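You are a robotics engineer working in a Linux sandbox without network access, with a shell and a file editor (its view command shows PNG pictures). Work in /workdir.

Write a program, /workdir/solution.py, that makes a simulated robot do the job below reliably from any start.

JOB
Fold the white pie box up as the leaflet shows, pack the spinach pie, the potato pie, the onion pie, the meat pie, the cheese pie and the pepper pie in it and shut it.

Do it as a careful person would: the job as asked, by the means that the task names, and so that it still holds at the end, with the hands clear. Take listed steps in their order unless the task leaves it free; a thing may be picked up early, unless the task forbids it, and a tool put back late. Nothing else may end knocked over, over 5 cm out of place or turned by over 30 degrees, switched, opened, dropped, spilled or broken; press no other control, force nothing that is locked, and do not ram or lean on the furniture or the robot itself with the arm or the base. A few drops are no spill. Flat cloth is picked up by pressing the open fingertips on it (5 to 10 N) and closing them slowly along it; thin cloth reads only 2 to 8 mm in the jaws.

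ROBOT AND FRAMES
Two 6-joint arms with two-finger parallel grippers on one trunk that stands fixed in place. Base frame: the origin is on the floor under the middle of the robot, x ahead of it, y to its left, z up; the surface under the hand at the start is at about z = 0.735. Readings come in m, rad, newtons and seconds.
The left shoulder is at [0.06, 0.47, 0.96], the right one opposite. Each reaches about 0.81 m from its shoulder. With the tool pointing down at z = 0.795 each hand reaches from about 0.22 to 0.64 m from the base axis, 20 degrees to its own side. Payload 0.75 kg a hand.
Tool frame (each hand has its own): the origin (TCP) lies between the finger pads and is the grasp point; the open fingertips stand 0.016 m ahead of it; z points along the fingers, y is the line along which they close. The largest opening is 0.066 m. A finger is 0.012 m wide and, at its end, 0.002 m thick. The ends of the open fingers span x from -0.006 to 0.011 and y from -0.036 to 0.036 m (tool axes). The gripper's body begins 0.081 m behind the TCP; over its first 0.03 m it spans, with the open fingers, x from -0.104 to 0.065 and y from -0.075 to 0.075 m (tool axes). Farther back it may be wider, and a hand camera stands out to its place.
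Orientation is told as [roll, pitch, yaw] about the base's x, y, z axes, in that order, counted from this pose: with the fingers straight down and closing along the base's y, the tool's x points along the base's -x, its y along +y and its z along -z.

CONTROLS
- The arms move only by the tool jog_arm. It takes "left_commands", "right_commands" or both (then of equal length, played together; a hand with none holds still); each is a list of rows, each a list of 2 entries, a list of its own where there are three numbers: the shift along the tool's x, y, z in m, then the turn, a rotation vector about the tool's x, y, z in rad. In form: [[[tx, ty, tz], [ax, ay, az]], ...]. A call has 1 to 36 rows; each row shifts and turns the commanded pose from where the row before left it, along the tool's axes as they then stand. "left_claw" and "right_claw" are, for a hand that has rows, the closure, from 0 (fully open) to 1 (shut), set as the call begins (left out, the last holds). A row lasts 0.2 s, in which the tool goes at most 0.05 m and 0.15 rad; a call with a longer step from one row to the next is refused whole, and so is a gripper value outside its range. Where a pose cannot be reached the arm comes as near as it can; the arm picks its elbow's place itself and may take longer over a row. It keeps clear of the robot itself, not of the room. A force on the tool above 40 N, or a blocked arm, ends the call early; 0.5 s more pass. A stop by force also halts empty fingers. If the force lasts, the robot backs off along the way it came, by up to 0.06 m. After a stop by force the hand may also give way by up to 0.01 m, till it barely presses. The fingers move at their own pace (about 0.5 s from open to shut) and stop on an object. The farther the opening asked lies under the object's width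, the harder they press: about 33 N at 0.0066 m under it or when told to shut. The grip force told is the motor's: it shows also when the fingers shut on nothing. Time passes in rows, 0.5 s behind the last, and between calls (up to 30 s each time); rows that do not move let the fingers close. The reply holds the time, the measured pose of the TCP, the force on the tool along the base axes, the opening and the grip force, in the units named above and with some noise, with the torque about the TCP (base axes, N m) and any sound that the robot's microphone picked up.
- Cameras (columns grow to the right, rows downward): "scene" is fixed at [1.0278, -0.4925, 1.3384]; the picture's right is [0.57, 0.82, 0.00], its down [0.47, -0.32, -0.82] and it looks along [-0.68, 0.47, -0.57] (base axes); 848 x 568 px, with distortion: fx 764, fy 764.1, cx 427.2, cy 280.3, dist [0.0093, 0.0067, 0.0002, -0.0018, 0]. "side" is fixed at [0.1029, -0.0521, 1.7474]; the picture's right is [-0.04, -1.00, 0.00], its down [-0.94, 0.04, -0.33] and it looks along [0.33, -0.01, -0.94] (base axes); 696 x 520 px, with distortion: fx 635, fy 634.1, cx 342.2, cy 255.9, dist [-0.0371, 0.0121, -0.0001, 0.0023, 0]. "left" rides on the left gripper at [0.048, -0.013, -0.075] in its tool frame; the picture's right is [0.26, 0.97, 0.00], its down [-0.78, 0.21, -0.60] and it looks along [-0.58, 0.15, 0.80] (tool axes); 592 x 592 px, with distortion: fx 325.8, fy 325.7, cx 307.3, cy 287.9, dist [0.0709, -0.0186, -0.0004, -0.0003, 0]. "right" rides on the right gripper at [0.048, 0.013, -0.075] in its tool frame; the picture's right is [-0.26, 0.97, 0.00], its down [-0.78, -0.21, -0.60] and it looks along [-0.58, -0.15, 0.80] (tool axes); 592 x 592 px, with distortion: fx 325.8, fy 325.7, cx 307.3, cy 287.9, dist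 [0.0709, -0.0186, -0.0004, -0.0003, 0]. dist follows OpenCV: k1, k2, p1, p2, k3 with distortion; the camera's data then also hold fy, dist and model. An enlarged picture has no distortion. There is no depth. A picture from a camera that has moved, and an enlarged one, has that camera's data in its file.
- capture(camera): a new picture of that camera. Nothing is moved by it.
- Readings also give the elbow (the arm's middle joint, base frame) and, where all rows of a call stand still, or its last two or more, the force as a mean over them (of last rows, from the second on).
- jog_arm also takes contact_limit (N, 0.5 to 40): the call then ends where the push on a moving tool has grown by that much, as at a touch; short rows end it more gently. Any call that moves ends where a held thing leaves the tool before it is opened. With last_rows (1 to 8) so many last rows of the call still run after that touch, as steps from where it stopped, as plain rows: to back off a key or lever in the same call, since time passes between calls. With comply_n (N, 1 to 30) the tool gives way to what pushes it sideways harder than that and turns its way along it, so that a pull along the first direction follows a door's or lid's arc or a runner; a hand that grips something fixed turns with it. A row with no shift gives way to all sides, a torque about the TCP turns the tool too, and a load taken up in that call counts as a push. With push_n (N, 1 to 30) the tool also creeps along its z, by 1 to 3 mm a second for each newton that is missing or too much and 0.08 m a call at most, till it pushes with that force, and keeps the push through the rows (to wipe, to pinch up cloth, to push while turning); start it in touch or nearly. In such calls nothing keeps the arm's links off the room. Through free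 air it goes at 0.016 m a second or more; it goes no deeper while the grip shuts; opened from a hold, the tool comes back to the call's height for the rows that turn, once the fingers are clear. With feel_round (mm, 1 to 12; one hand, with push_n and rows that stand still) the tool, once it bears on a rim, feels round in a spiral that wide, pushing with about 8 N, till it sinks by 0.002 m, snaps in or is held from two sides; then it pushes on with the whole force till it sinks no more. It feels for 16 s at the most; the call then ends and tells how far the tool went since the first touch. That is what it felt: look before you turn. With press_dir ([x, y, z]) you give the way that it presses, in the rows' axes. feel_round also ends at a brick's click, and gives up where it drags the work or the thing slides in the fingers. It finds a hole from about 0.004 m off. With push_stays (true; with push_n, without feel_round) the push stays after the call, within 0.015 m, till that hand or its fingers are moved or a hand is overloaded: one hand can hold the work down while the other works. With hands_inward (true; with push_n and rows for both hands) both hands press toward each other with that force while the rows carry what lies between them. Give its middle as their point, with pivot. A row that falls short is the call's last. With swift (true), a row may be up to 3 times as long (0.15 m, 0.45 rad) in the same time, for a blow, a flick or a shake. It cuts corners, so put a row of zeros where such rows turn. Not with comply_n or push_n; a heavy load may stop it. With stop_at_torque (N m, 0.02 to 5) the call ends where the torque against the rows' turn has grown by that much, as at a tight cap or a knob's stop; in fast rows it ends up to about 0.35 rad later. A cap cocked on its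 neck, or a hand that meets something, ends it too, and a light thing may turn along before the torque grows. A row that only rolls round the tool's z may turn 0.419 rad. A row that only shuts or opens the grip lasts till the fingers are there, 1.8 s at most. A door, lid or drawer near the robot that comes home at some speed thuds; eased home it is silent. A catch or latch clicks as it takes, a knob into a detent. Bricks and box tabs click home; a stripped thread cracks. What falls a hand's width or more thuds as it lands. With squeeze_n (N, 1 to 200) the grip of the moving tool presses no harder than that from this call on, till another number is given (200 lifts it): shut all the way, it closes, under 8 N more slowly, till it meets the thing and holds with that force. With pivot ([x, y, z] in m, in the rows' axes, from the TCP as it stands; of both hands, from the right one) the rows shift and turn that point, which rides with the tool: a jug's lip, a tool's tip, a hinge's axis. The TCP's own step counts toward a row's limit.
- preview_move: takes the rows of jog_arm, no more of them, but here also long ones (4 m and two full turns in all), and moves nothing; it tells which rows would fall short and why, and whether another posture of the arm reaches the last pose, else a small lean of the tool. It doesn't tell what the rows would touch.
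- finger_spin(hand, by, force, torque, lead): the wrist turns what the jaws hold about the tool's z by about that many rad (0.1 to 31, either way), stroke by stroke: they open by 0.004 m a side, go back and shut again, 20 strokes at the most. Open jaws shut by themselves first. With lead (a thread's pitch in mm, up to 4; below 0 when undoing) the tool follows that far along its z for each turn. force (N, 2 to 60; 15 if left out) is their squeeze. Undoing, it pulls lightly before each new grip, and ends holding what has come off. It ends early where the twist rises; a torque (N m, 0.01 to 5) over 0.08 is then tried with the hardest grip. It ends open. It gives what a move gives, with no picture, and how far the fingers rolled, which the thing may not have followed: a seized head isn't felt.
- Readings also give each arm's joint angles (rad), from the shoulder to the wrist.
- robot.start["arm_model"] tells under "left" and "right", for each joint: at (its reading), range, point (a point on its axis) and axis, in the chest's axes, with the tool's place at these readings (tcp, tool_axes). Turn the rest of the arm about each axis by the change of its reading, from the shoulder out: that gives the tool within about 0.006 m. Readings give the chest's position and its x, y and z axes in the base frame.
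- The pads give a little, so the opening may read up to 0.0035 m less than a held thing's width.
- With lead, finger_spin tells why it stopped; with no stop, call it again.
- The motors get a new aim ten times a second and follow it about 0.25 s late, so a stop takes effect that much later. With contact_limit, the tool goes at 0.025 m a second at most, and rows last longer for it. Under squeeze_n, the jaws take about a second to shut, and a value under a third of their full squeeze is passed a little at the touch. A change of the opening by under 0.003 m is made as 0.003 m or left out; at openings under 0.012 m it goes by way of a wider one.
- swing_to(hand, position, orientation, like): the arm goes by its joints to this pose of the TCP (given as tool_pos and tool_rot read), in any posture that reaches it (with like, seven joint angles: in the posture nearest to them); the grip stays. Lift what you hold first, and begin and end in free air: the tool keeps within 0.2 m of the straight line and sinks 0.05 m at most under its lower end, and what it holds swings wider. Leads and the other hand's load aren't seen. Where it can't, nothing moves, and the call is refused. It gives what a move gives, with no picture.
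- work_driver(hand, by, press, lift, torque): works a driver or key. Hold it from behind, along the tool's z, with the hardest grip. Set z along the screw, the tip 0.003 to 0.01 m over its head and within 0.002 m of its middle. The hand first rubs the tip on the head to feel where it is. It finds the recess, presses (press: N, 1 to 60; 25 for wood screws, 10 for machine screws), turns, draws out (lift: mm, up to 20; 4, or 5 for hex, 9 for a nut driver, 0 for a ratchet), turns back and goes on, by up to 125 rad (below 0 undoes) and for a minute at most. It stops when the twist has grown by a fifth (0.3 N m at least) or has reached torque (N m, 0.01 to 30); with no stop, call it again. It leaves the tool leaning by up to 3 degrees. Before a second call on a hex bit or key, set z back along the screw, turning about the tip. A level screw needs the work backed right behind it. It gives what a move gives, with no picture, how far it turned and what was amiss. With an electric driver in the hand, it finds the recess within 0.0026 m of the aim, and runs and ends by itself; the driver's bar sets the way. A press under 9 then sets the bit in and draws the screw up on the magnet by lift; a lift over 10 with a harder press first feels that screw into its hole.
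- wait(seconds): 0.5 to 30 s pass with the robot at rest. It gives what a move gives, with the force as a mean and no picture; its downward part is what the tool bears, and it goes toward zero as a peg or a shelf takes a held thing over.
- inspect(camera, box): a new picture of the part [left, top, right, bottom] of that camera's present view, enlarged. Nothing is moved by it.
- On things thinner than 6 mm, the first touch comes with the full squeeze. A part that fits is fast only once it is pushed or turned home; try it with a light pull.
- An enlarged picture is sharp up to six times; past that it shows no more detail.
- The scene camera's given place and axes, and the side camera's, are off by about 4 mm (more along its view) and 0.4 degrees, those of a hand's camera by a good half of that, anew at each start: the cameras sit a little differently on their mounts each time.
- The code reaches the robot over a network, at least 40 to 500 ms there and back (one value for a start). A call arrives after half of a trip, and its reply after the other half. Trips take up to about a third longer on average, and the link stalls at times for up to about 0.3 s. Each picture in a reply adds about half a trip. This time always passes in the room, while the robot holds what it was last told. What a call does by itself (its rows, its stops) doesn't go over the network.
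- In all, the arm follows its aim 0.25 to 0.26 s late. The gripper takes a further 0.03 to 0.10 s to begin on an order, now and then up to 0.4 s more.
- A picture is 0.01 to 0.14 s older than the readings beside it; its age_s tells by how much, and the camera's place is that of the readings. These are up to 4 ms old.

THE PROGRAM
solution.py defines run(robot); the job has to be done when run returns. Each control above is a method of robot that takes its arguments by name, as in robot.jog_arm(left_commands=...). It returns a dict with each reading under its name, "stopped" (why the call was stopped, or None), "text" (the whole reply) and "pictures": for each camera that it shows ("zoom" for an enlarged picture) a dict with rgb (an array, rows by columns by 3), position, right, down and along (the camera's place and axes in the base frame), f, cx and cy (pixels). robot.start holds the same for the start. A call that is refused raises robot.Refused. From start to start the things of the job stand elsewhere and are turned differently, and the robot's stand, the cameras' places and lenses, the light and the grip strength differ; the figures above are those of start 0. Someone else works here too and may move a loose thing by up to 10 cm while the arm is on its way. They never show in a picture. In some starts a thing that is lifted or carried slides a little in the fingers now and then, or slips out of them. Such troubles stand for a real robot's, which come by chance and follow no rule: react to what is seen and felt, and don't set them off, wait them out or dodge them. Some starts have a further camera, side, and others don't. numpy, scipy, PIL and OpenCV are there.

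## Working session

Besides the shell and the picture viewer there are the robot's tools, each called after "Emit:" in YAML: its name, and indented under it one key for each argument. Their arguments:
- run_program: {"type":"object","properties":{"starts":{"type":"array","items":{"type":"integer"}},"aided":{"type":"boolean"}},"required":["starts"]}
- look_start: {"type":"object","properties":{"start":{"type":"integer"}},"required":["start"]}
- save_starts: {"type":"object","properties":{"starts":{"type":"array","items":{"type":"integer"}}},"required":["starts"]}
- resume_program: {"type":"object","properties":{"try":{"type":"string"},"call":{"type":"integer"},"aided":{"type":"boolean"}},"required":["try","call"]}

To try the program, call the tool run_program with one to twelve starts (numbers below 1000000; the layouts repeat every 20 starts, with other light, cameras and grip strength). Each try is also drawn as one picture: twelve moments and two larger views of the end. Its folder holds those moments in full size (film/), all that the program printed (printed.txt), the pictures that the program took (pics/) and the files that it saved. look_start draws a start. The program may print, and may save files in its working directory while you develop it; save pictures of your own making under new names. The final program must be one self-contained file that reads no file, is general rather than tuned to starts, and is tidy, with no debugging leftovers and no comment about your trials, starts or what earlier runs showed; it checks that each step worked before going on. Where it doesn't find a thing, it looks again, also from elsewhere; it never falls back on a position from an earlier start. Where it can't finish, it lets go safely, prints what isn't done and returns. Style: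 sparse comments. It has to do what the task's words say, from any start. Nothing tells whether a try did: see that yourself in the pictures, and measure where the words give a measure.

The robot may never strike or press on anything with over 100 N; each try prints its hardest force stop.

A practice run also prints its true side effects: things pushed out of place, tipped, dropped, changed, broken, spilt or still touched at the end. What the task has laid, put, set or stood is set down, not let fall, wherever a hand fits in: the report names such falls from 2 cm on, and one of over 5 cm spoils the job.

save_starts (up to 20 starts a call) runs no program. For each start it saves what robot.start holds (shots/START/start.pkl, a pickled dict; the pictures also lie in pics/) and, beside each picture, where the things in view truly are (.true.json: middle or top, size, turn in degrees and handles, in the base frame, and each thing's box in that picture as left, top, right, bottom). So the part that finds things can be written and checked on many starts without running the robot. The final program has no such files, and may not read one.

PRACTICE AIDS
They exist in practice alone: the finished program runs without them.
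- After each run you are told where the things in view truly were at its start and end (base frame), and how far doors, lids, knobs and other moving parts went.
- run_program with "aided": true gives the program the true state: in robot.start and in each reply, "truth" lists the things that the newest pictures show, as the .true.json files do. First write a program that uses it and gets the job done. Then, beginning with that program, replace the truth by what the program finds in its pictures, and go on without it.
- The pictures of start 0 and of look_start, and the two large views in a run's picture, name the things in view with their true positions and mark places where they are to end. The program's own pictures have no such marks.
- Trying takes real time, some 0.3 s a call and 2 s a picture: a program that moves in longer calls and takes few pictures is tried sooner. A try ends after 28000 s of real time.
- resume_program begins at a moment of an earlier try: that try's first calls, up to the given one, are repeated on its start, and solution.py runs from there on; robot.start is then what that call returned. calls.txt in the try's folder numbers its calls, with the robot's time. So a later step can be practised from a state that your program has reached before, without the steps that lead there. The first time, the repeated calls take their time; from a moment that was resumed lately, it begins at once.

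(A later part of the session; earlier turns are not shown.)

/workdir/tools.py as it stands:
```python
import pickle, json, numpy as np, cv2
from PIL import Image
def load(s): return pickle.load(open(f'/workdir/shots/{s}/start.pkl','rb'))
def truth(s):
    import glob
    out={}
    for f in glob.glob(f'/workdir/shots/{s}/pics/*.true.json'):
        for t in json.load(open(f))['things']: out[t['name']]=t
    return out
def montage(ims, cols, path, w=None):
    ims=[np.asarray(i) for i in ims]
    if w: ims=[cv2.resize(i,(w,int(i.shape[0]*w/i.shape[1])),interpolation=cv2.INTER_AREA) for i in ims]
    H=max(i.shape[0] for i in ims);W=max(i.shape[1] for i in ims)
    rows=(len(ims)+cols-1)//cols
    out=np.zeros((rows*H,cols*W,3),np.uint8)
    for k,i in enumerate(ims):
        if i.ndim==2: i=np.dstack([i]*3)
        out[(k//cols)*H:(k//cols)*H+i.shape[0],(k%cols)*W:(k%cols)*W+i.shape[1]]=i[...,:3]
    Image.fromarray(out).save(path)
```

View /workdir/pics/m0.png

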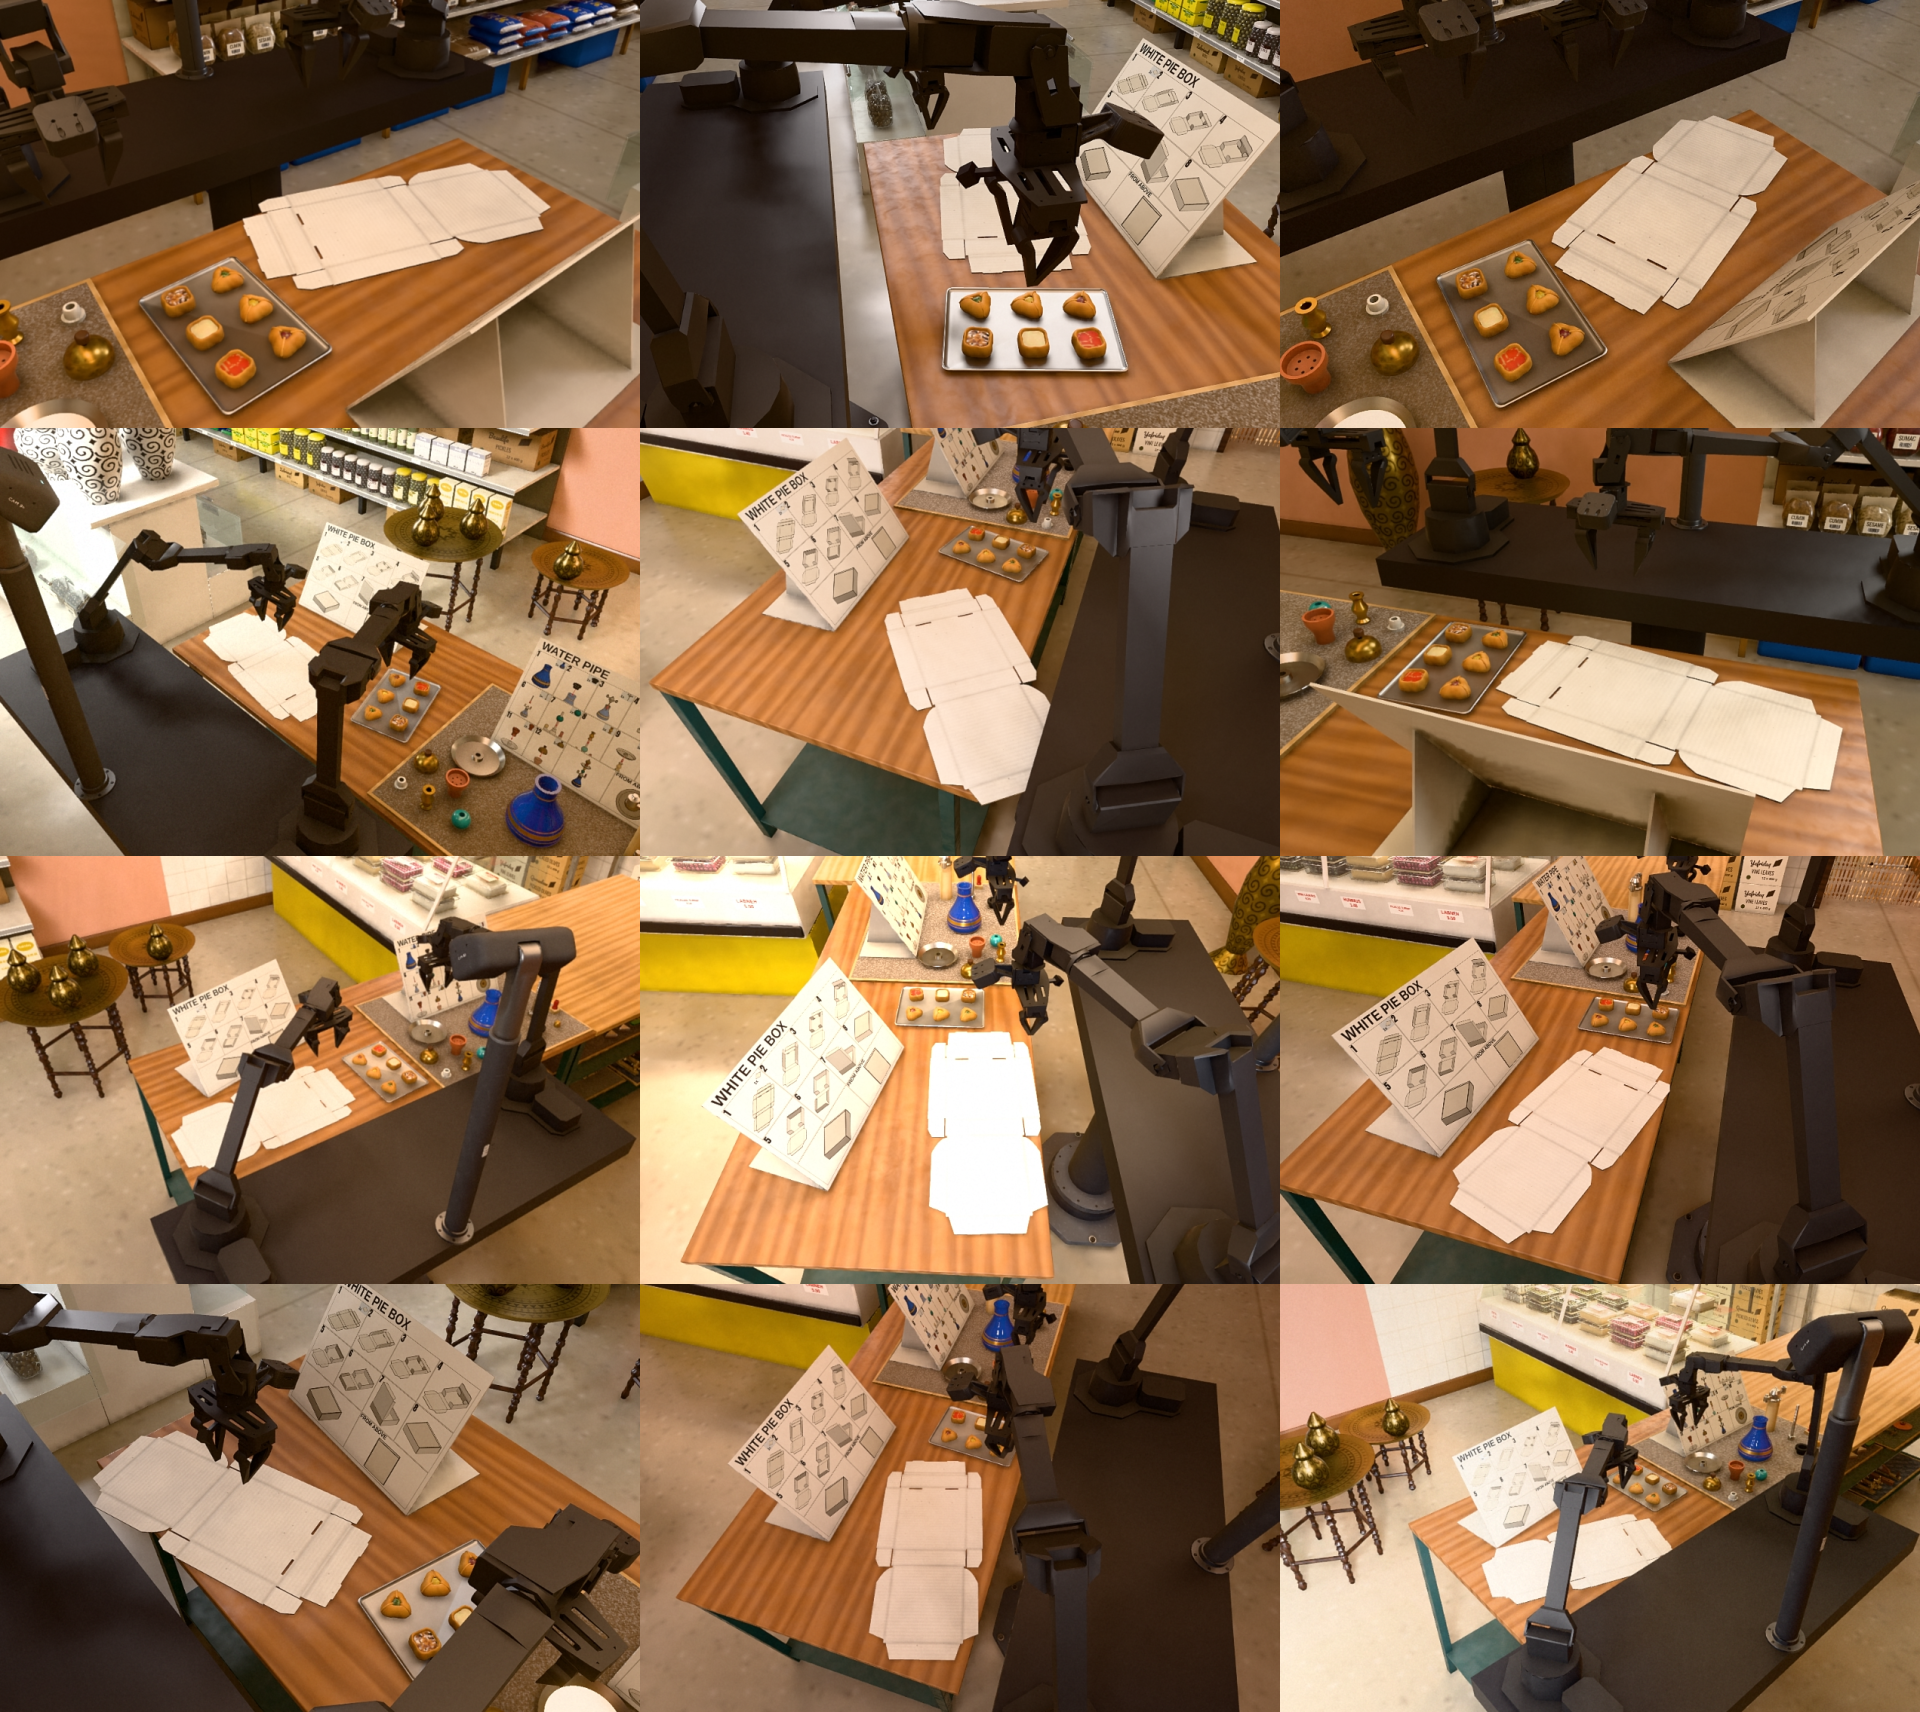

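View /workdir/pics/m1.png

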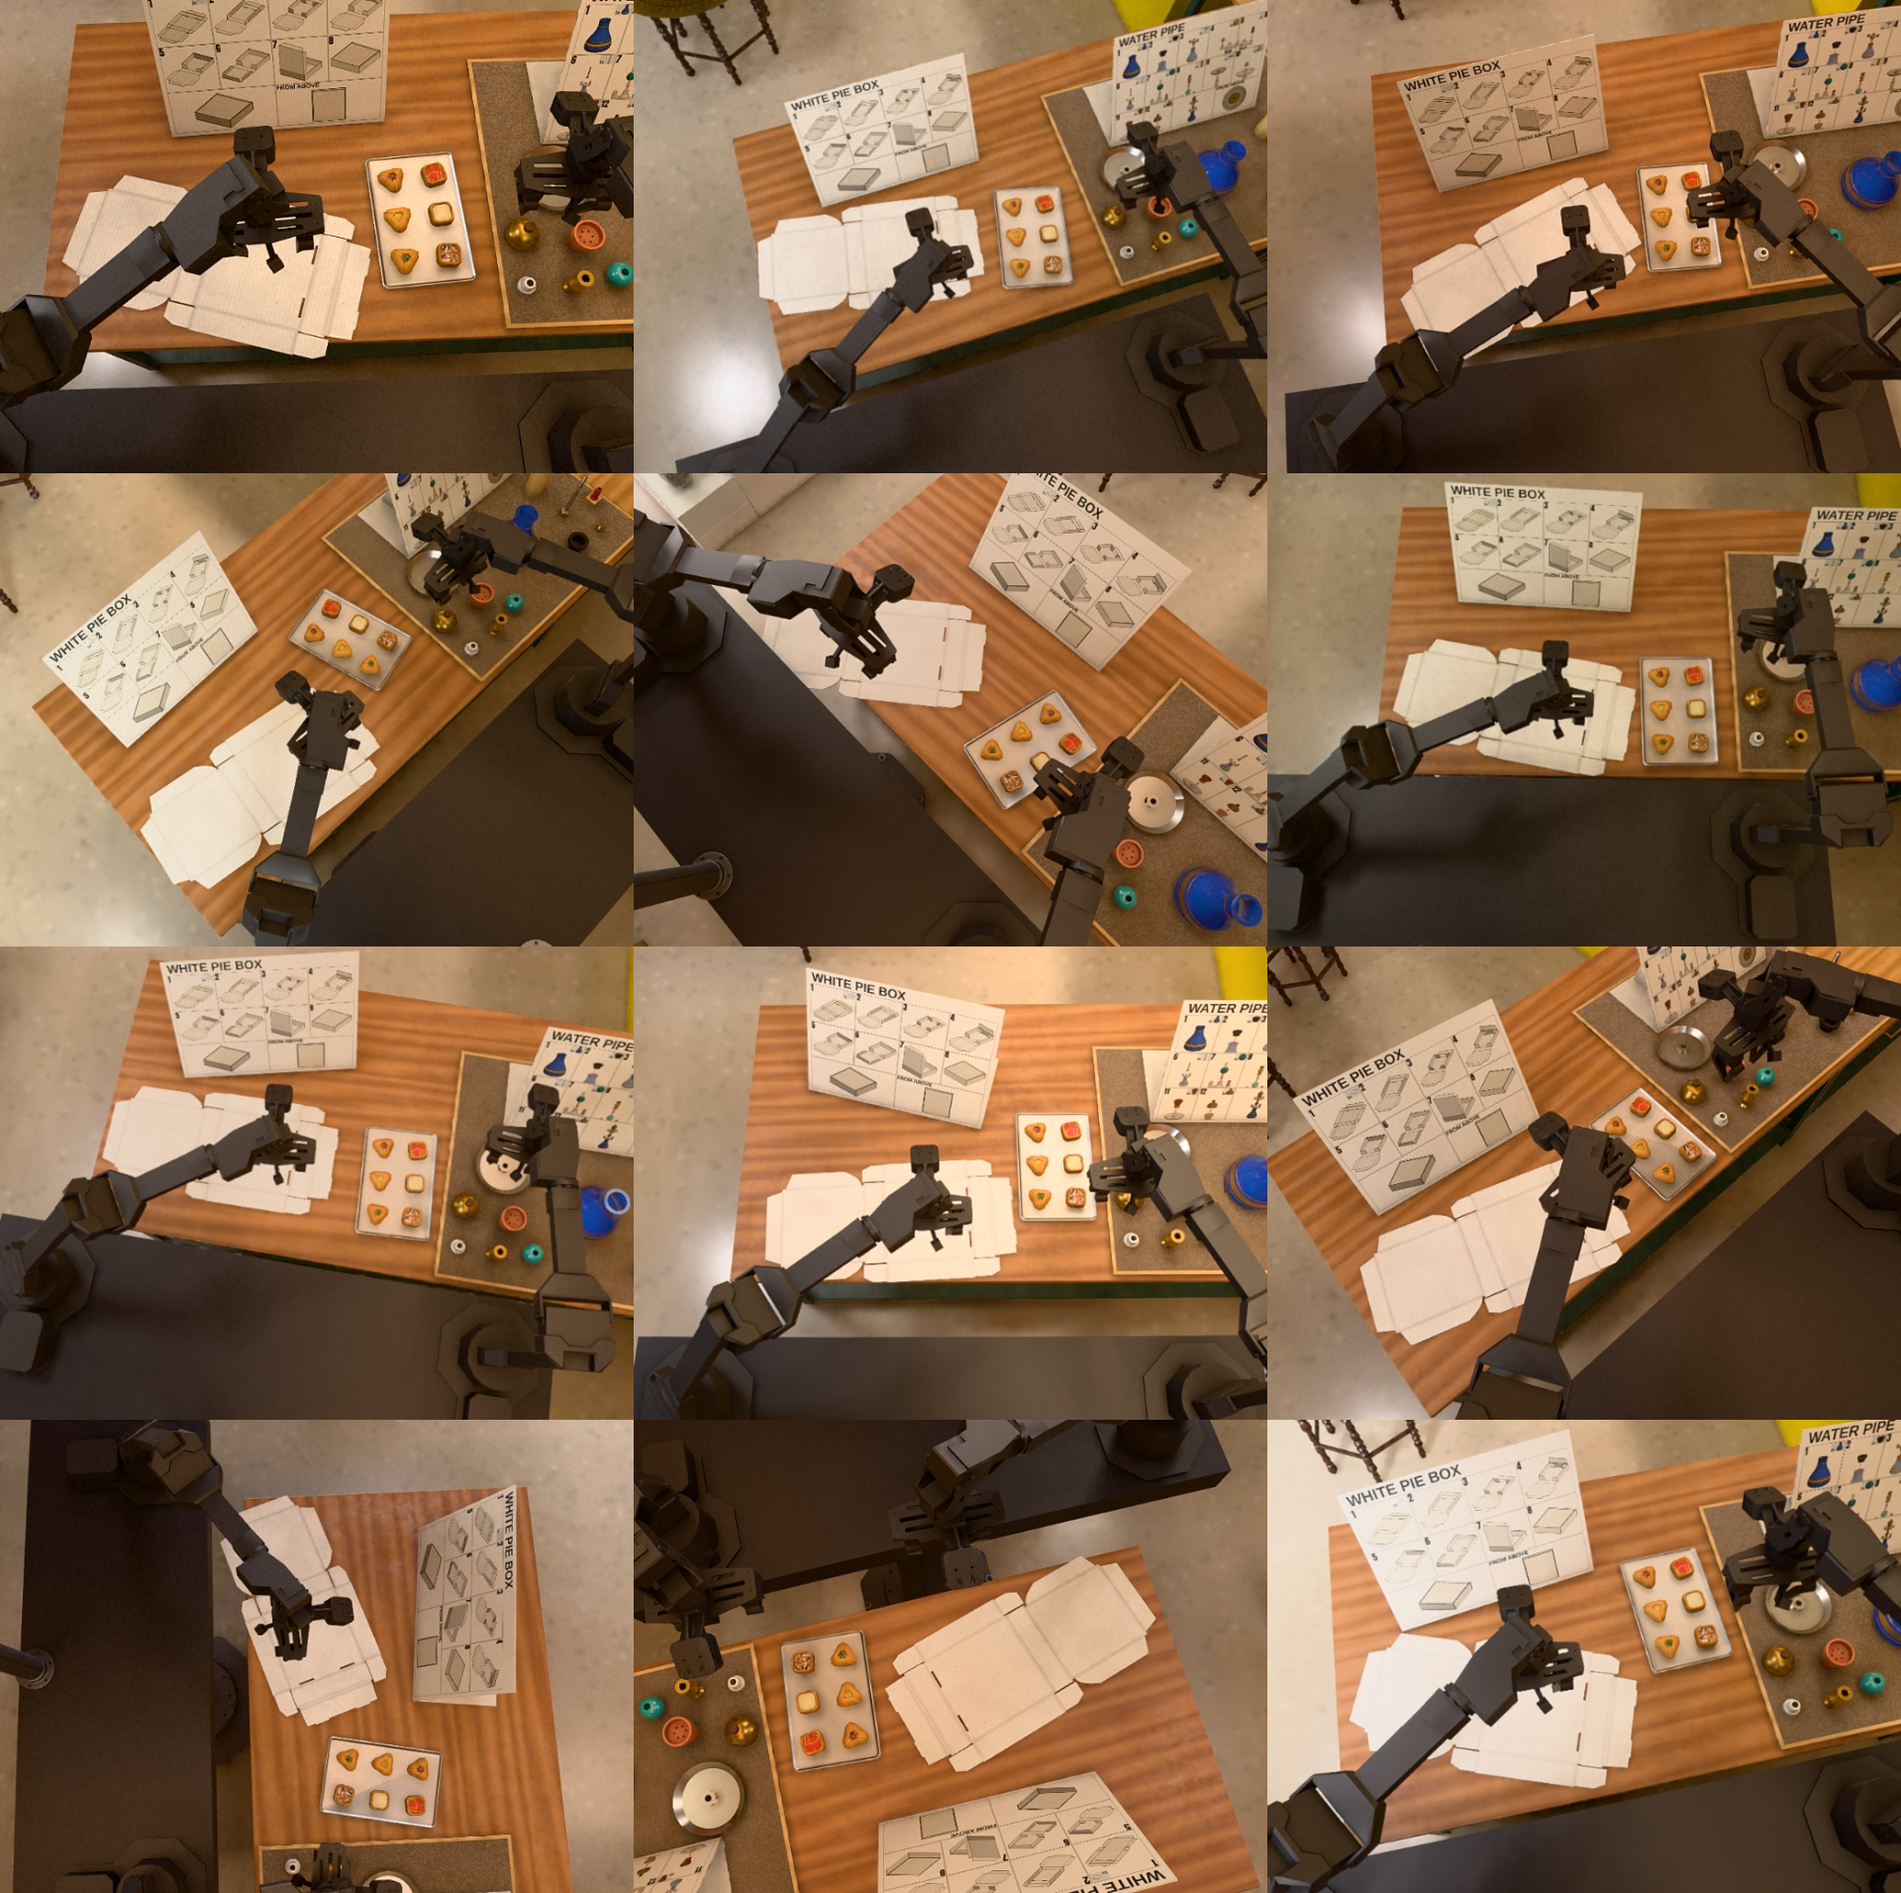

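```bash
cd /workdir; cat > solution.py <<'EOF'
import numpy as np, json
def run(robot):
    s=robot.start
    print(json.dumps(s.get('truth')))
    r=robot.inspect(camera='side', box=[160,20,400,200])
    r=robot.inspect(camera='side', box=[165,45,280,150])
    r=robot.inspect(camera='side', box=[270,35,385,140])
    rows=[[[0.01,0.04,-0.01],[0,0,0]]]*12
    r=robot.jog_arm(left_commands=rows)
    print(r['text']); print(r.keys())
    r=robot.capture(camera='side')
    print(r['text']); print(r.keys())
    print(json.dumps(r.get('truth')))
    r=robot.inspect(camera='side', box=[130,180,420,400])
    print(r['text'])
    r=robot.inspect(camera='side', box=[290,180,420,300])
    r=robot.inspect(camera='side', box=[130,220,280,370])
    print({k:v for k,v in r['pictures']['zoom'].items() if k!='rgb'}, r['pictures']['zoom']['rgb'].shape)
EOF
```

```text
(no output)
```

Emit:
run_program:
  starts: [2]
  aided: true

```text
start 2: the program ran to its end; ended at 4 s after 8 calls; force stops 0; side effects: none; picture: runs/002_start2/film.png
truly, at the start (base frame, m): white pie box middle [0.42, 0.02, 0.736], turned 21.0 degrees; spinach pie middle [0.378, -0.235, 0.75], turned -100.0 degrees; white pie box inside top [0.42, 0.022, 0.738], turned 21.0 degrees; potato pie middle [0.458, -0.241, 0.75], turned -91.0 degrees; onion pie middle [0.538, -0.247, 0.75], turned -82.0 degrees; meat pie middle [0.376, -0.316, 0.75], turned -100.0 degrees; cheese pie middle [0.456, -0.321, 0.75], turned -91.0 degrees; pepper pie middle [0.536, -0.327, 0.75], turned -82.0 degrees; white pie box left side middle [0.314, -0.02, 0.736], turned to 0.0 degrees (shut 90.0, open 0.0); white pie box left back ear middle [0.273, 0.09, 0.736], turned to 0.0 degrees (shut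 90.0, open 0.0); white pie box left front ear middle [0.358, -0.132, 0.736], turned to 0.0 degrees (shut 90.0, open 0.0); white pie box back wall middle [0.378, 0.131, 0.736], turned to -0.0 degrees (shut 90.0, open 0.0); white pie box front wall middle [0.462, -0.09, 0.736], turned to -0.0 degrees (shut 90.0, open 0.0); white pie box wall top middle [0.471, -0.113, 0.736], turned to 0.0 degrees (shut 90.0, open 0.0); white pie box inner wall middle [0.48, -0.136, 0.736], turned to 0.0 degrees (shut 90.0, open 0.0); baking tray middle [0.459, -0.281, 0.739], turned -94.0 degrees
truly, at the end (base frame, m): white pie box middle [0.42, 0.02, 0.736], turned 21.0 degrees; spinach pie middle [0.378, -0.235, 0.75], turned -100.0 degrees; white pie box inside top [0.42, 0.022, 0.738], turned 21.0 degrees; potato pie middle [0.458, -0.241, 0.75], turned -91.0 degrees; onion pie middle [0.538, -0.247, 0.75], turned -82.0 degrees; meat pie middle [0.376, -0.316, 0.75], turned -100.0 degrees; cheese pie middle [0.456, -0.321, 0.75], turned -91.0 degrees; pepper pie middle [0.536, -0.327, 0.75], turned -82.0 degrees; baking tray middle [0.459, -0.281, 0.739], turned -94.0 degrees; bowl grommet middle [0.337, -0.45, 0.755], turned -90.0 degrees; pierced wind cover middle [0.432, -0.455, 0.77], turned -90.0 degrees; white pie box left front ear middle [0.358, -0.132, 0.736], turned to 0.0 degrees (shut 90.0, open 0.0); brass shaft sleeve middle [0.332, -0.53, 0.775], turned -90.0 degrees; white pie box inner wall middle [0.48, -0.136, 0.736], turned to 0.0 degrees (shut 90.0, open 0.0); white pie box wall top middle [0.471, -0.113, 0.736], turned to 0.0 degrees (shut 90.0, open 0.0); clay pipe bowl middle [0.412, -0.555, 0.772], turned -90.0 degrees
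truly, parts that move: white pie box left side turns from 90 (shut) to 0 (open) degrees: 0 at the start, 0 to 0 on the way, 0 at the end; white pie box left back ear turns from 90 (shut) to 0 (open) degrees: 0 at the start, 0 to 0 on the way, 0 at the end; white pie box left front ear turns from 90 (shut) to 0 (open) degrees: 0 at the start, 0 to 0 on the way, 0 at the end; white pie box back wall turns from 90 (shut) to 0 (open) degrees: -0 at the start, -0 to -0 on the way, -0 at the end; white pie box front wall turns from 90 (shut) to 0 (open) degrees: -0 at the start, -0 to -0 on the way, -0 at the end; white pie box wall top turns from 90 (shut) to 0 (open) degrees: 0 at the start, 0 to 0 on the way, 0 at the end; white pie box inner wall turns from 90 (shut) to 0 (open) degrees: 0 at the start, 0 to 0 on the way, 0 at the end
39, 0.761]}, {"name": "white pie box inside", "top": [0.42, 0.022, 0.738], "size": [0.156, 0.156], "yaw": 21.0}, {"name": "potato pie", "centre": [0.458, -0.241, 0.75], "size": [0.051, 0.049, 0.022], "yaw": -91.0, "tilt": 0, "foot_top_z": [0.739, 0.761]}, {"name": "onion pie", "centre": [0.538, -0.247, 0.75], "size": [0.051, 0.049, 0.022], "yaw": -82.0, "tilt": 0, "foot_top_z": [0.739, 0.761]}, {"name": "meat pie", "centre": [0.376, -0.316, 0.75], "size": [0.044, 0.044, 0.022], "yaw": -100.0, "tilt": 0, "foot_top_z": [0.739, 0.761]}, {"name": "cheese pie", "centre": [0.456, -0.321, 0.75], "size": [0.044, 0.044, 0.022], "yaw": -91.0, "tilt": 0, "foot_top_z": [0.739, 0.761]}, {"name": "pepper pie", "centre": [0.536, -0.327, 0.75], "size": [0.044, 0.044, 0.022], "yaw": -82.0, "tilt": 0, "foot_top_z": [0.739, 0.761]}, {"name": "baking tray", "centre": [0.459, -0.281, 0.739], "size": [0.17, 0.26, 0.008], "yaw": -94.0, "tilt": 0, "foot_top_z": [0.735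, 0.743]}, {"name": "bowl grommet", "centre": [0.337, -0.45, 0.755], "size": [0.032, 0.032, 0.022], "yaw": -90.0, "tilt": 0, "foot_top_z": [0.744, 0.766]}, {"name": "pierced wind cover", "centre": [0.432, -0.455, 0.77], "size": [0.063, 0.063, 0.052], "yaw": -90.0, "tilt": 0, "foot_top_z": [0.744, 0.796]}, {"name": "white pie box left front ear", "centre": [0.358, -0.132, 0.736], "handles": [[0.373, -0.149, 0.736]], "moves": "turns", "axis": [-0.93, -0.36, 0.0], "pivot": [0.347, -0.107, 0.736], "now": 0.0, "shut_open": [90.0, 0.0]}, {"name": "brass shaft sleeve", "centre": [0.332, -0.53, 0.775], "size": [0.032, 0.032, 0.062], "yaw": -90.0, "tilt": 0, "foot_top_z": [0.744, 0.806]}, {"name": "white pie box inner wall", "centre": [0.48, -0.136, 0.736], "handles": [[0.485, -0.148, 0.736]], "moves": "turns", "axis": [-0.93, -0.36, 0.0], "pivot": [0.472, -0.116, 0.736], "now": 0.0, "shut_open": [90.0, 0.0]}, {"name": "white pie box wall top", "centre": [0.471, -0.113, 0.736], "moves": "turns", "axis": [-0.93, -0.36, 0.0], "pivot": [0.47, -0.11, 0.736], "now": 0.0, "shut_open": [90.0, 0.0]}, {"name": "clay pipe bowl", "centre": [0.412, -0.555, 0.772], "size": [0.055, 0.055, 0.056], "yaw": -90.0, "tilt": 0, "foot_top_z": [0.744, 0.8]}]
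2.33 times; it has an f, cx and cy of its own
{'position': array([0.0563, 0.0056, 2.1086]), 'right': array([-0.1513, -0.9885,  0.    ]), 'down': array([-0.9496,  0.1454, -0.2778]), 'along': array([ 0.2746, -0.042 , -0.9606]), 'f': 2304.9, 'cx': 820.4, 'cy': 123.5, 'age_s': 0.024} (517, 696, 3)
```

```bash
cd /workdir; ls runs/002_start2 runs/002_start2/*/; cat runs/002_start2/calls.txt; cut -c1-3000 runs/002_start2/printed.txt | head -60
```

```text
runs/002_start2:
calls.txt
film
film.png
pics
printed.txt
solution.py

runs/002_start2/film/:
00_0s.png
01_0s.png
02_0s.png
03_0s.png
04_0s.png
05_0s.png
06_4s.png
07_4s.png
08_4s.png
09_4s.png
10_4s.png
11_4s.png

runs/002_start2/pics/:
000_left.json
000_left.png
000_right.json
000_right.png
000_scene.json
000_scene.png
000_side.json
000_side.png
001_zoom.json
001_zoom.png
002_zoom.json
002_zoom.png
003_zoom.json
003_zoom.png
005_side.json
005_side.png
006_zoom.json
006_zoom.png
007_zoom.json
007_zoom.png
008_zoom.json
008_zoom.png
1 0.1 s inspect
2 0.2 s inspect
3 0.3 s inspect
4 3.2 s jog_arm
5 3.3 s capture
6 3.4 s inspect
7 3.5 s inspect
8 3.6 s inspect
[{"name": "white pie box", "centre": [0.42, 0.02, 0.736], "size": [0.183, 0.193, 0.003], "yaw": 21.0, "tilt": 0, "foot_top_z": [0.735, 0.738]}, {"name": "spinach pie", "centre": [0.378, -0.235, 0.75], "size": [0.051, 0.049, 0.022], "yaw": -100.0, "tilt": 0, "foot_top_z": [0.739, 0.761]}, {"name": "white pie box inside", "top": [0.42, 0.022, 0.738], "size": [0.156, 0.156], "yaw": 21.0}, {"name": "potato pie", "centre": [0.458, -0.241, 0.75], "size": [0.051, 0.049, 0.022], "yaw": -91.0, "tilt": 0, "foot_top_z": [0.739, 0.761]}, {"name": "onion pie", "centre": [0.538, -0.247, 0.75], "size": [0.051, 0.049, 0.022], "yaw": -82.0, "tilt": 0, "foot_top_z": [0.739, 0.761]}, {"name":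 "meat pie", "centre": [0.376, -0.316, 0.75], "size": [0.044, 0.044, 0.022], "yaw": -100.0, "tilt": 0, "foot_top_z": [0.739, 0.761]}, {"name": "cheese pie", "centre": [0.456, -0.321, 0.75], "size": [0.044, 0.044, 0.022], "yaw": -91.0, "tilt": 0, "foot_top_z": [0.739, 0.761]}, {"name": "pepper pie", "centre": [0.536, -0.327, 0.75], "size": [0.044, 0.044, 0.022], "yaw": -82.0, "tilt": 0, "foot_top_z": [0.739, 0.761]}, {"name": "white pie box left side", "centre": [0.314, -0.02, 0.736], "moves": "turns", "axis": [-0.36, 0.93, 0.0], "pivot": [0.335, -0.012, 0.736], "now": 0.0, "shut_open": [90.0, 0.0]}, {"name": "white pie box left back ear", "centre": [0.273, 0.09, 0.736], "handles": [[0.275, 0.11, 0.736]], "moves": "turns", "axis": [0.93, 0.36, 0.0], "pivot": [0.281, 0.067, 0.736], "now": 0.0, "shut_open": [90.0, 0.0]}, {"name": "white pie box left front ear", "centre": [0.358, -0.132, 0.736], "handles": [[0.373, -0.149, 0.736]], "moves": "turns", "axis": [-0.93, -0.36, 0.0], "pivot": [0.347, -0.107, 0.736], "now": 0.0, "shut_open": [90.0, 0.0]}, {"name": "white pie box back wall", "centre": [0.378, 0.131, 0.736], "moves": "turns", "axis": [0.93, 0.36, 0.0], "pivot": [0.386, 0.111, 0.736], "now": -0.0, "shut_open": [90.0, 0.0]}, {"name": "white pie box front wall", "centre": [0.462, -0.09, 0.736], "moves": "turns", "axis": [-0.93, -0.36, 0.0], "pivot": [0.455, -0.07, 0.736], "now": -0.0, "shut_open": [90.0, 0.0]}, {"name": "white pie box wall top", "centre": [0.471, -0.113, 0.736], "moves": "turns", "axis": [-0.93, -0.36, 0.0], "pivot": [0.47, -0.11, 0.736], "now": 0.0, "shut_open": [90.0, 0.0]}, {"name": "white pie box inner wall", "centre": [0.48, -0.136, 0.736], "handles": [[0.485, -0.148, 0.736]], "moves": "turns", "axis": [-0.93, -0.36, 0.0], "pivot": [0.472, -0.116,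 0.736], "now": 0.0, "shut_open": [90.0, 0.0]}, {"name": "baking tray", "centre": [0.459, -0.281, 0.739], "size": [0.17, 0.26, 0.008], "yaw": -94.0, "tilt": 0, "foot_top_z": [0.735, 0.743]}]
t: 3.2
left_tool_pos: [0.1736, 0.4642, 1.1171]
left_tool_rot: [-0.009, 0.014, -0.009]
left_ft_force: [2.2, -0.2, -4.0]
left_wrist_torque: [0.04, -0.29, 0.04]
left_opening: 0.0661
left_grip_force: 0.0
left_joint angles: [0.035, -0.771, 0.0, 2.0, 0.01, 1.927, 0.028]
left_elbow: [-0.106, 0.4761, 1.2168]
right_tool_pos: [0.3497, -0.2932, 1.0634]
right_tool_rot: [-0.007, 0.009, 0.001]
right_ft_force: [1.7, 1.0, 0.7]
right_wrist_torque: [0.03, 0.03, 0.0]
right_opening: 0.0661
right_grip_force: 0.1
right_joint angles: [0.548, -0.059, 0.0, 1.63, 0.0, 1.583, 0.546]
right_elbow: [0.0959, -0.448, 1.263]
left joints allow a turn about the tool's z of: [2.967, -2.967]
chest position: [0.0002, 0.0003, 0.9601]
chest axes: [[1.0, 0.0, 0.0], [0.0, 1.0, 0.0], [0.0, 0.0, 1.0]]
dict_keys(['stopped', 'text', 't', 'left_tool_pos', 'left_tool_rot', 'left_ft_force', 'left_wrist_torque', 'left_opening', 'left_grip_force', 'left_joint angles', 'left_elbow', 'right_tool_pos', 'right_tool_rot', 'right_ft_force', 'right_wrist_torque', 'right_opening', 'right_grip_force', 'right_joint angles', 'right_elbow', "left joints allow a turn about the tool's z of", 'chest position', 'chest axes', 'truth', 'pictures'])
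taken
dict_keys(['stopped', 'text', 'taken', 'truth', 'pictures'])
[{"name": "white pie box", "centre": [0.42, 0.02, 0.736], "size": [0.183, 0.193, 0.003], "yaw": 21.0, "tilt": 0, "foot_top_z": [0.735, 0.738]}, {"name": "spinach pie", "centre": [0.378, -0.235, 0.75], "size": [0.051, 0.049, 0.022], "yaw": -100.0, "tilt": 0, "foot_top_z": [0.739, 0.761]}, {"name": "white pie box inside", "top": [0.42, 0.022, 0.738], "size": [0.156, 0.156], "yaw": 21.0}, {"name": "potato pie", "centre": [0.458, -0.241, 0.75], "size": [0.051, 0.049, 0.022], "yaw": -91.0, "tilt": 0, "foot_top_z": [0.739, 0.761]}, {"name": "onion pie", "centre": [0.538, -0.247, 0.75], "size": [0.051, 0.049, 0.022], "yaw": -82.0, "tilt": 0, "foot_top_z": [0.739, 0.761]}, {"name": "meat pie", "centre": [0.376, -0.316, 0.75], "size": [0.044, 0.044, 0.022], "yaw": -100.0, "tilt": 0, "foot_top_z": [0.739, 0.761]}, {"name": "cheese pie", "centre": [0.456, -0.321, 0.75], "size": [0.044, 0.044, 0.022], "yaw": -91.0, "tilt": 0, "foot_top_z": [0.739, 0.761]}, {"name": "pepper pie", "centre": [0.536, -0.327, 0.75], "size": [0.044, 0.044, 0.022], "yaw": -82.0, "tilt": 0, "foot_top_z": [0.739, 0.761]}, {"name": "baking tray", "centre": [0.459, -0.281, 0.739], "size": [0.17, 0.26, 0.008], "yaw": -94.0, "tilt": 0, "foot_top_z": [0.735, 0.743]}, {"name": "bowl grommet", "centre": [0.337, -0.45, 0.755], "size": [0.032, 0.032, 0.022], "yaw": -90.0, "tilt": 0, "foot_top_z": [0.744, 0.766]}, {"name": "pierced wind cover", "centre": [0.432, -0.455, 0.77], "size": [0.063, 0.063, 0.052], "yaw": -90.0, "tilt": 0, "foot_top_z": [0.744, 0.796]}, {"name": "white pie box left front ear", "centre": [0.358, -0.132, 0.736], "handles": [[0.373, -0.149, 0.736]], "moves": "turns", "axis": [-0.93, -0.36, 0.0], "pivot": [0.347, -0.107, 0.736], "now":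 0.0, "shut_open": [90.0, 0.0]}, {"name": "brass shaft sleeve", "centre": [0.332, -0.53, 0.775], "size": [0.032, 0.032, 0.062], "yaw": -90.0, "tilt": 0, "foot_top_z": [0.744, 0.806]}, {"name": "white pie box inner wall", "centre": [0.48, -0.136, 0.736], "handles": [[0.485, -0.148, 0.736]], "moves": "turns", "axis": [-0.93, -0.36, 0.0], "pivot": [0.472, -0.116, 0.736], "now": 0.0, "shut_open": [90.0, 0.0]}, {"name": "white pie box wall top", "centre": [0.471, -0.113, 0.736], "moves": "turns", "axis": [-0.93, -0.36, 0.0], "pivot": [0.47, -0.11, 0.736], "now": 0.0, "shut_open": [90.0, 0.0]}, {"name": "clay pipe bowl", "centre": [0.412, -0.555, 0.772], "size": [0.055, 0.055, 0.056], "yaw": -90.0, "tilt": 0, "foot_top_z": [0.744, 0.8]}]
2.33 times; it has an f, cx and cy of its own
{'position': array([0.0563, 0.0056, 2.1086]), 'right': array([-0.1513, -0.9885,  0.    ]), 'down': array([-0.9496,  0.1454, -0.2778]), 'along': array([ 0.2746, -0.042 , -0.9606]), 'f': 2304.9, 'cx': 820.4, 'cy': 123.5, 'age_s': 0.024} (517, 696, 3)
```

```bash
cd /workdir; python3 -c "
from tools import *
P='runs/002_start2/pics/'
montage([Image.open(P+f'{k:03d}_zoom.png') for k in (1,2,3,6,7,8)],3,'pics/m0.png')
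"
```

```text
(no output)
```

View /workdir/pics/m0.png

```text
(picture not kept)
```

```bash
cd /workdir; cat >> tools.py <<'EOF'
def loadpic(path):
    j=json.load(open(path.replace('.png','.json')))
    p={k:(np.array(v) if isinstance(v,list) else v) for k,v in j.items()}
    p['rgb']=np.array(Image.open(path).convert('RGB'))
    return p
def project(p,P):
    P=np.asarray(P,float); d=P-p['position']
    z=d@p['along']; x=d@p['right']/z; y=d@p['down']/z
    if p.get('dist') is not None:
        k1,k2,p1,p2,k3=p['dist']; r2=x*x+y*y; f=1+k1*r2+k2*r2*r2+k3*r2**3
        x,y=x*f+2*p1*x*y+p2*(r2+2*x*x), y*f+p1*(r2+2*y*y)+2*p2*x*y
    return np.stack([p['f']*x+p['cx'],p.get('fy',p['f'])*y+p['cy']],-1)
def ortho(p,c,yaw,z,ur,vr,res):
    a=np.radians(yaw); ex=np.array([np.cos(a),np.sin(a),0]); ey=np.array([-np.sin(a),np.cos(a),0])
    u=np.arange(ur[0],ur[1],res); v=np.arange(vr[0],vr[1],res)
    V,U=np.meshgrid(v,u)
    P=np.array([c[0],c[1],z])+U[...,None]*ex+V[...,None]*ey
    q=project(p,P).astype(np.float32)
    return cv2.remap(p['rgb'],q[...,0],q[...,1],cv2.INTER_CUBIC)
EOF
python3 -c "
from tools import *
import collections
acc=collections.defaultdict(list)
for s in range(20):
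    T=truth(s); b=T['white pie box']; c=np.array(b['centre'])
    ax=[v for k,v in T.items() if 'left side' in k][0]['axis']
    a=np.radians(b['yaw']); R=np.array([[np.cos(a),np.sin(a),0],[-np.sin(a),np.cos(a),0],[0,0,1]])
    for k,v in T.items():
        if k.startswith('white pie box '):
            for f in ('centre','pivot','top'):
                if f in v: acc[k[14:],f].append(R@(np.array(v[f])-c))
            if 'handles' in v: acc[k[14:],'h'].append(R@(np.array(v['handles'][0])-c))
for k in sorted(acc): print(k,len(acc[k]),np.round(np.mean(acc[k],0)*1000,1))
p=loadpic('runs/002_start2/pics/006_zoom.png')
im=ortho(p,[0.42,0.02],21,0.738,(-0.16,0.16),(-0.21,0.39),0.0003)
for v in range(-200,390,20):
    x=int((v+210)/0.3); cv2.line(im,(x,0),(x,12),(0,0,255),1); cv2.putText(im,str(v),(x-15,28),0,0.45,(0,0,255),1)
for u in range(-140,160,20):
    x=int((u+160)/0.3); cv2.line(im,(0,x),(12,x),(0,0,255),1); cv2.putText(im,str(u),(14,x+5),0,0.45,(0,0,255),1)
Image.fromarray(im).save('pics/m0.png')
"
```

```text
('back wall', 'centre') 7 [-1.00e-01  1.18e+02  0.00e+00]
('back wall', 'pivot') 7 [-0.1 96.6  0. ]
('front wall', 'centre') 16 [ 1.000e-01 -1.184e+02  0.000e+00]
('front wall', 'pivot') 16 [  0.1 -96.6   0. ]
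('inner wall', 'centre') 8 [  -0.2 -167.7    0. ]
('inner wall', 'h') 8 [ 1.000e-01 -1.806e+02  0.000e+00]
('inner wall', 'pivot') 8 [  -0.3 -146.3    0. ]
('inside', 'top') 20 [-0.   1.7  2. ]
('left back ear', 'centre') 12 [-112.7  117.7    0. ]
('left back ear', 'h') 12 [-103.9  135.7    0. ]
('left back ear', 'pivot') 12 [-113.6   93.3    0. ]
('left front ear', 'centre') 16 [-113.  -120.4    0. ]
('left front ear', 'h') 16 [-104.  -141.3    0. ]
('left front ear', 'pivot') 16 [-113.8  -93.3    0. ]
('left side', 'centre') 20 [-113.2   -0.     0. ]
('left side', 'pivot') 20 [-91.5   0.    0. ]
('right side', 'centre') 3 [1.127e+02 1.000e-01 0.000e+00]
('right side', 'pivot') 3 [91.5  0.2  0. ]
('wall top', 'centre') 16 [   0.2 -143.2    0. ]
('wall top', 'pivot') 16 [ 1.000e-01 -1.394e+02  0.000e+00]
```

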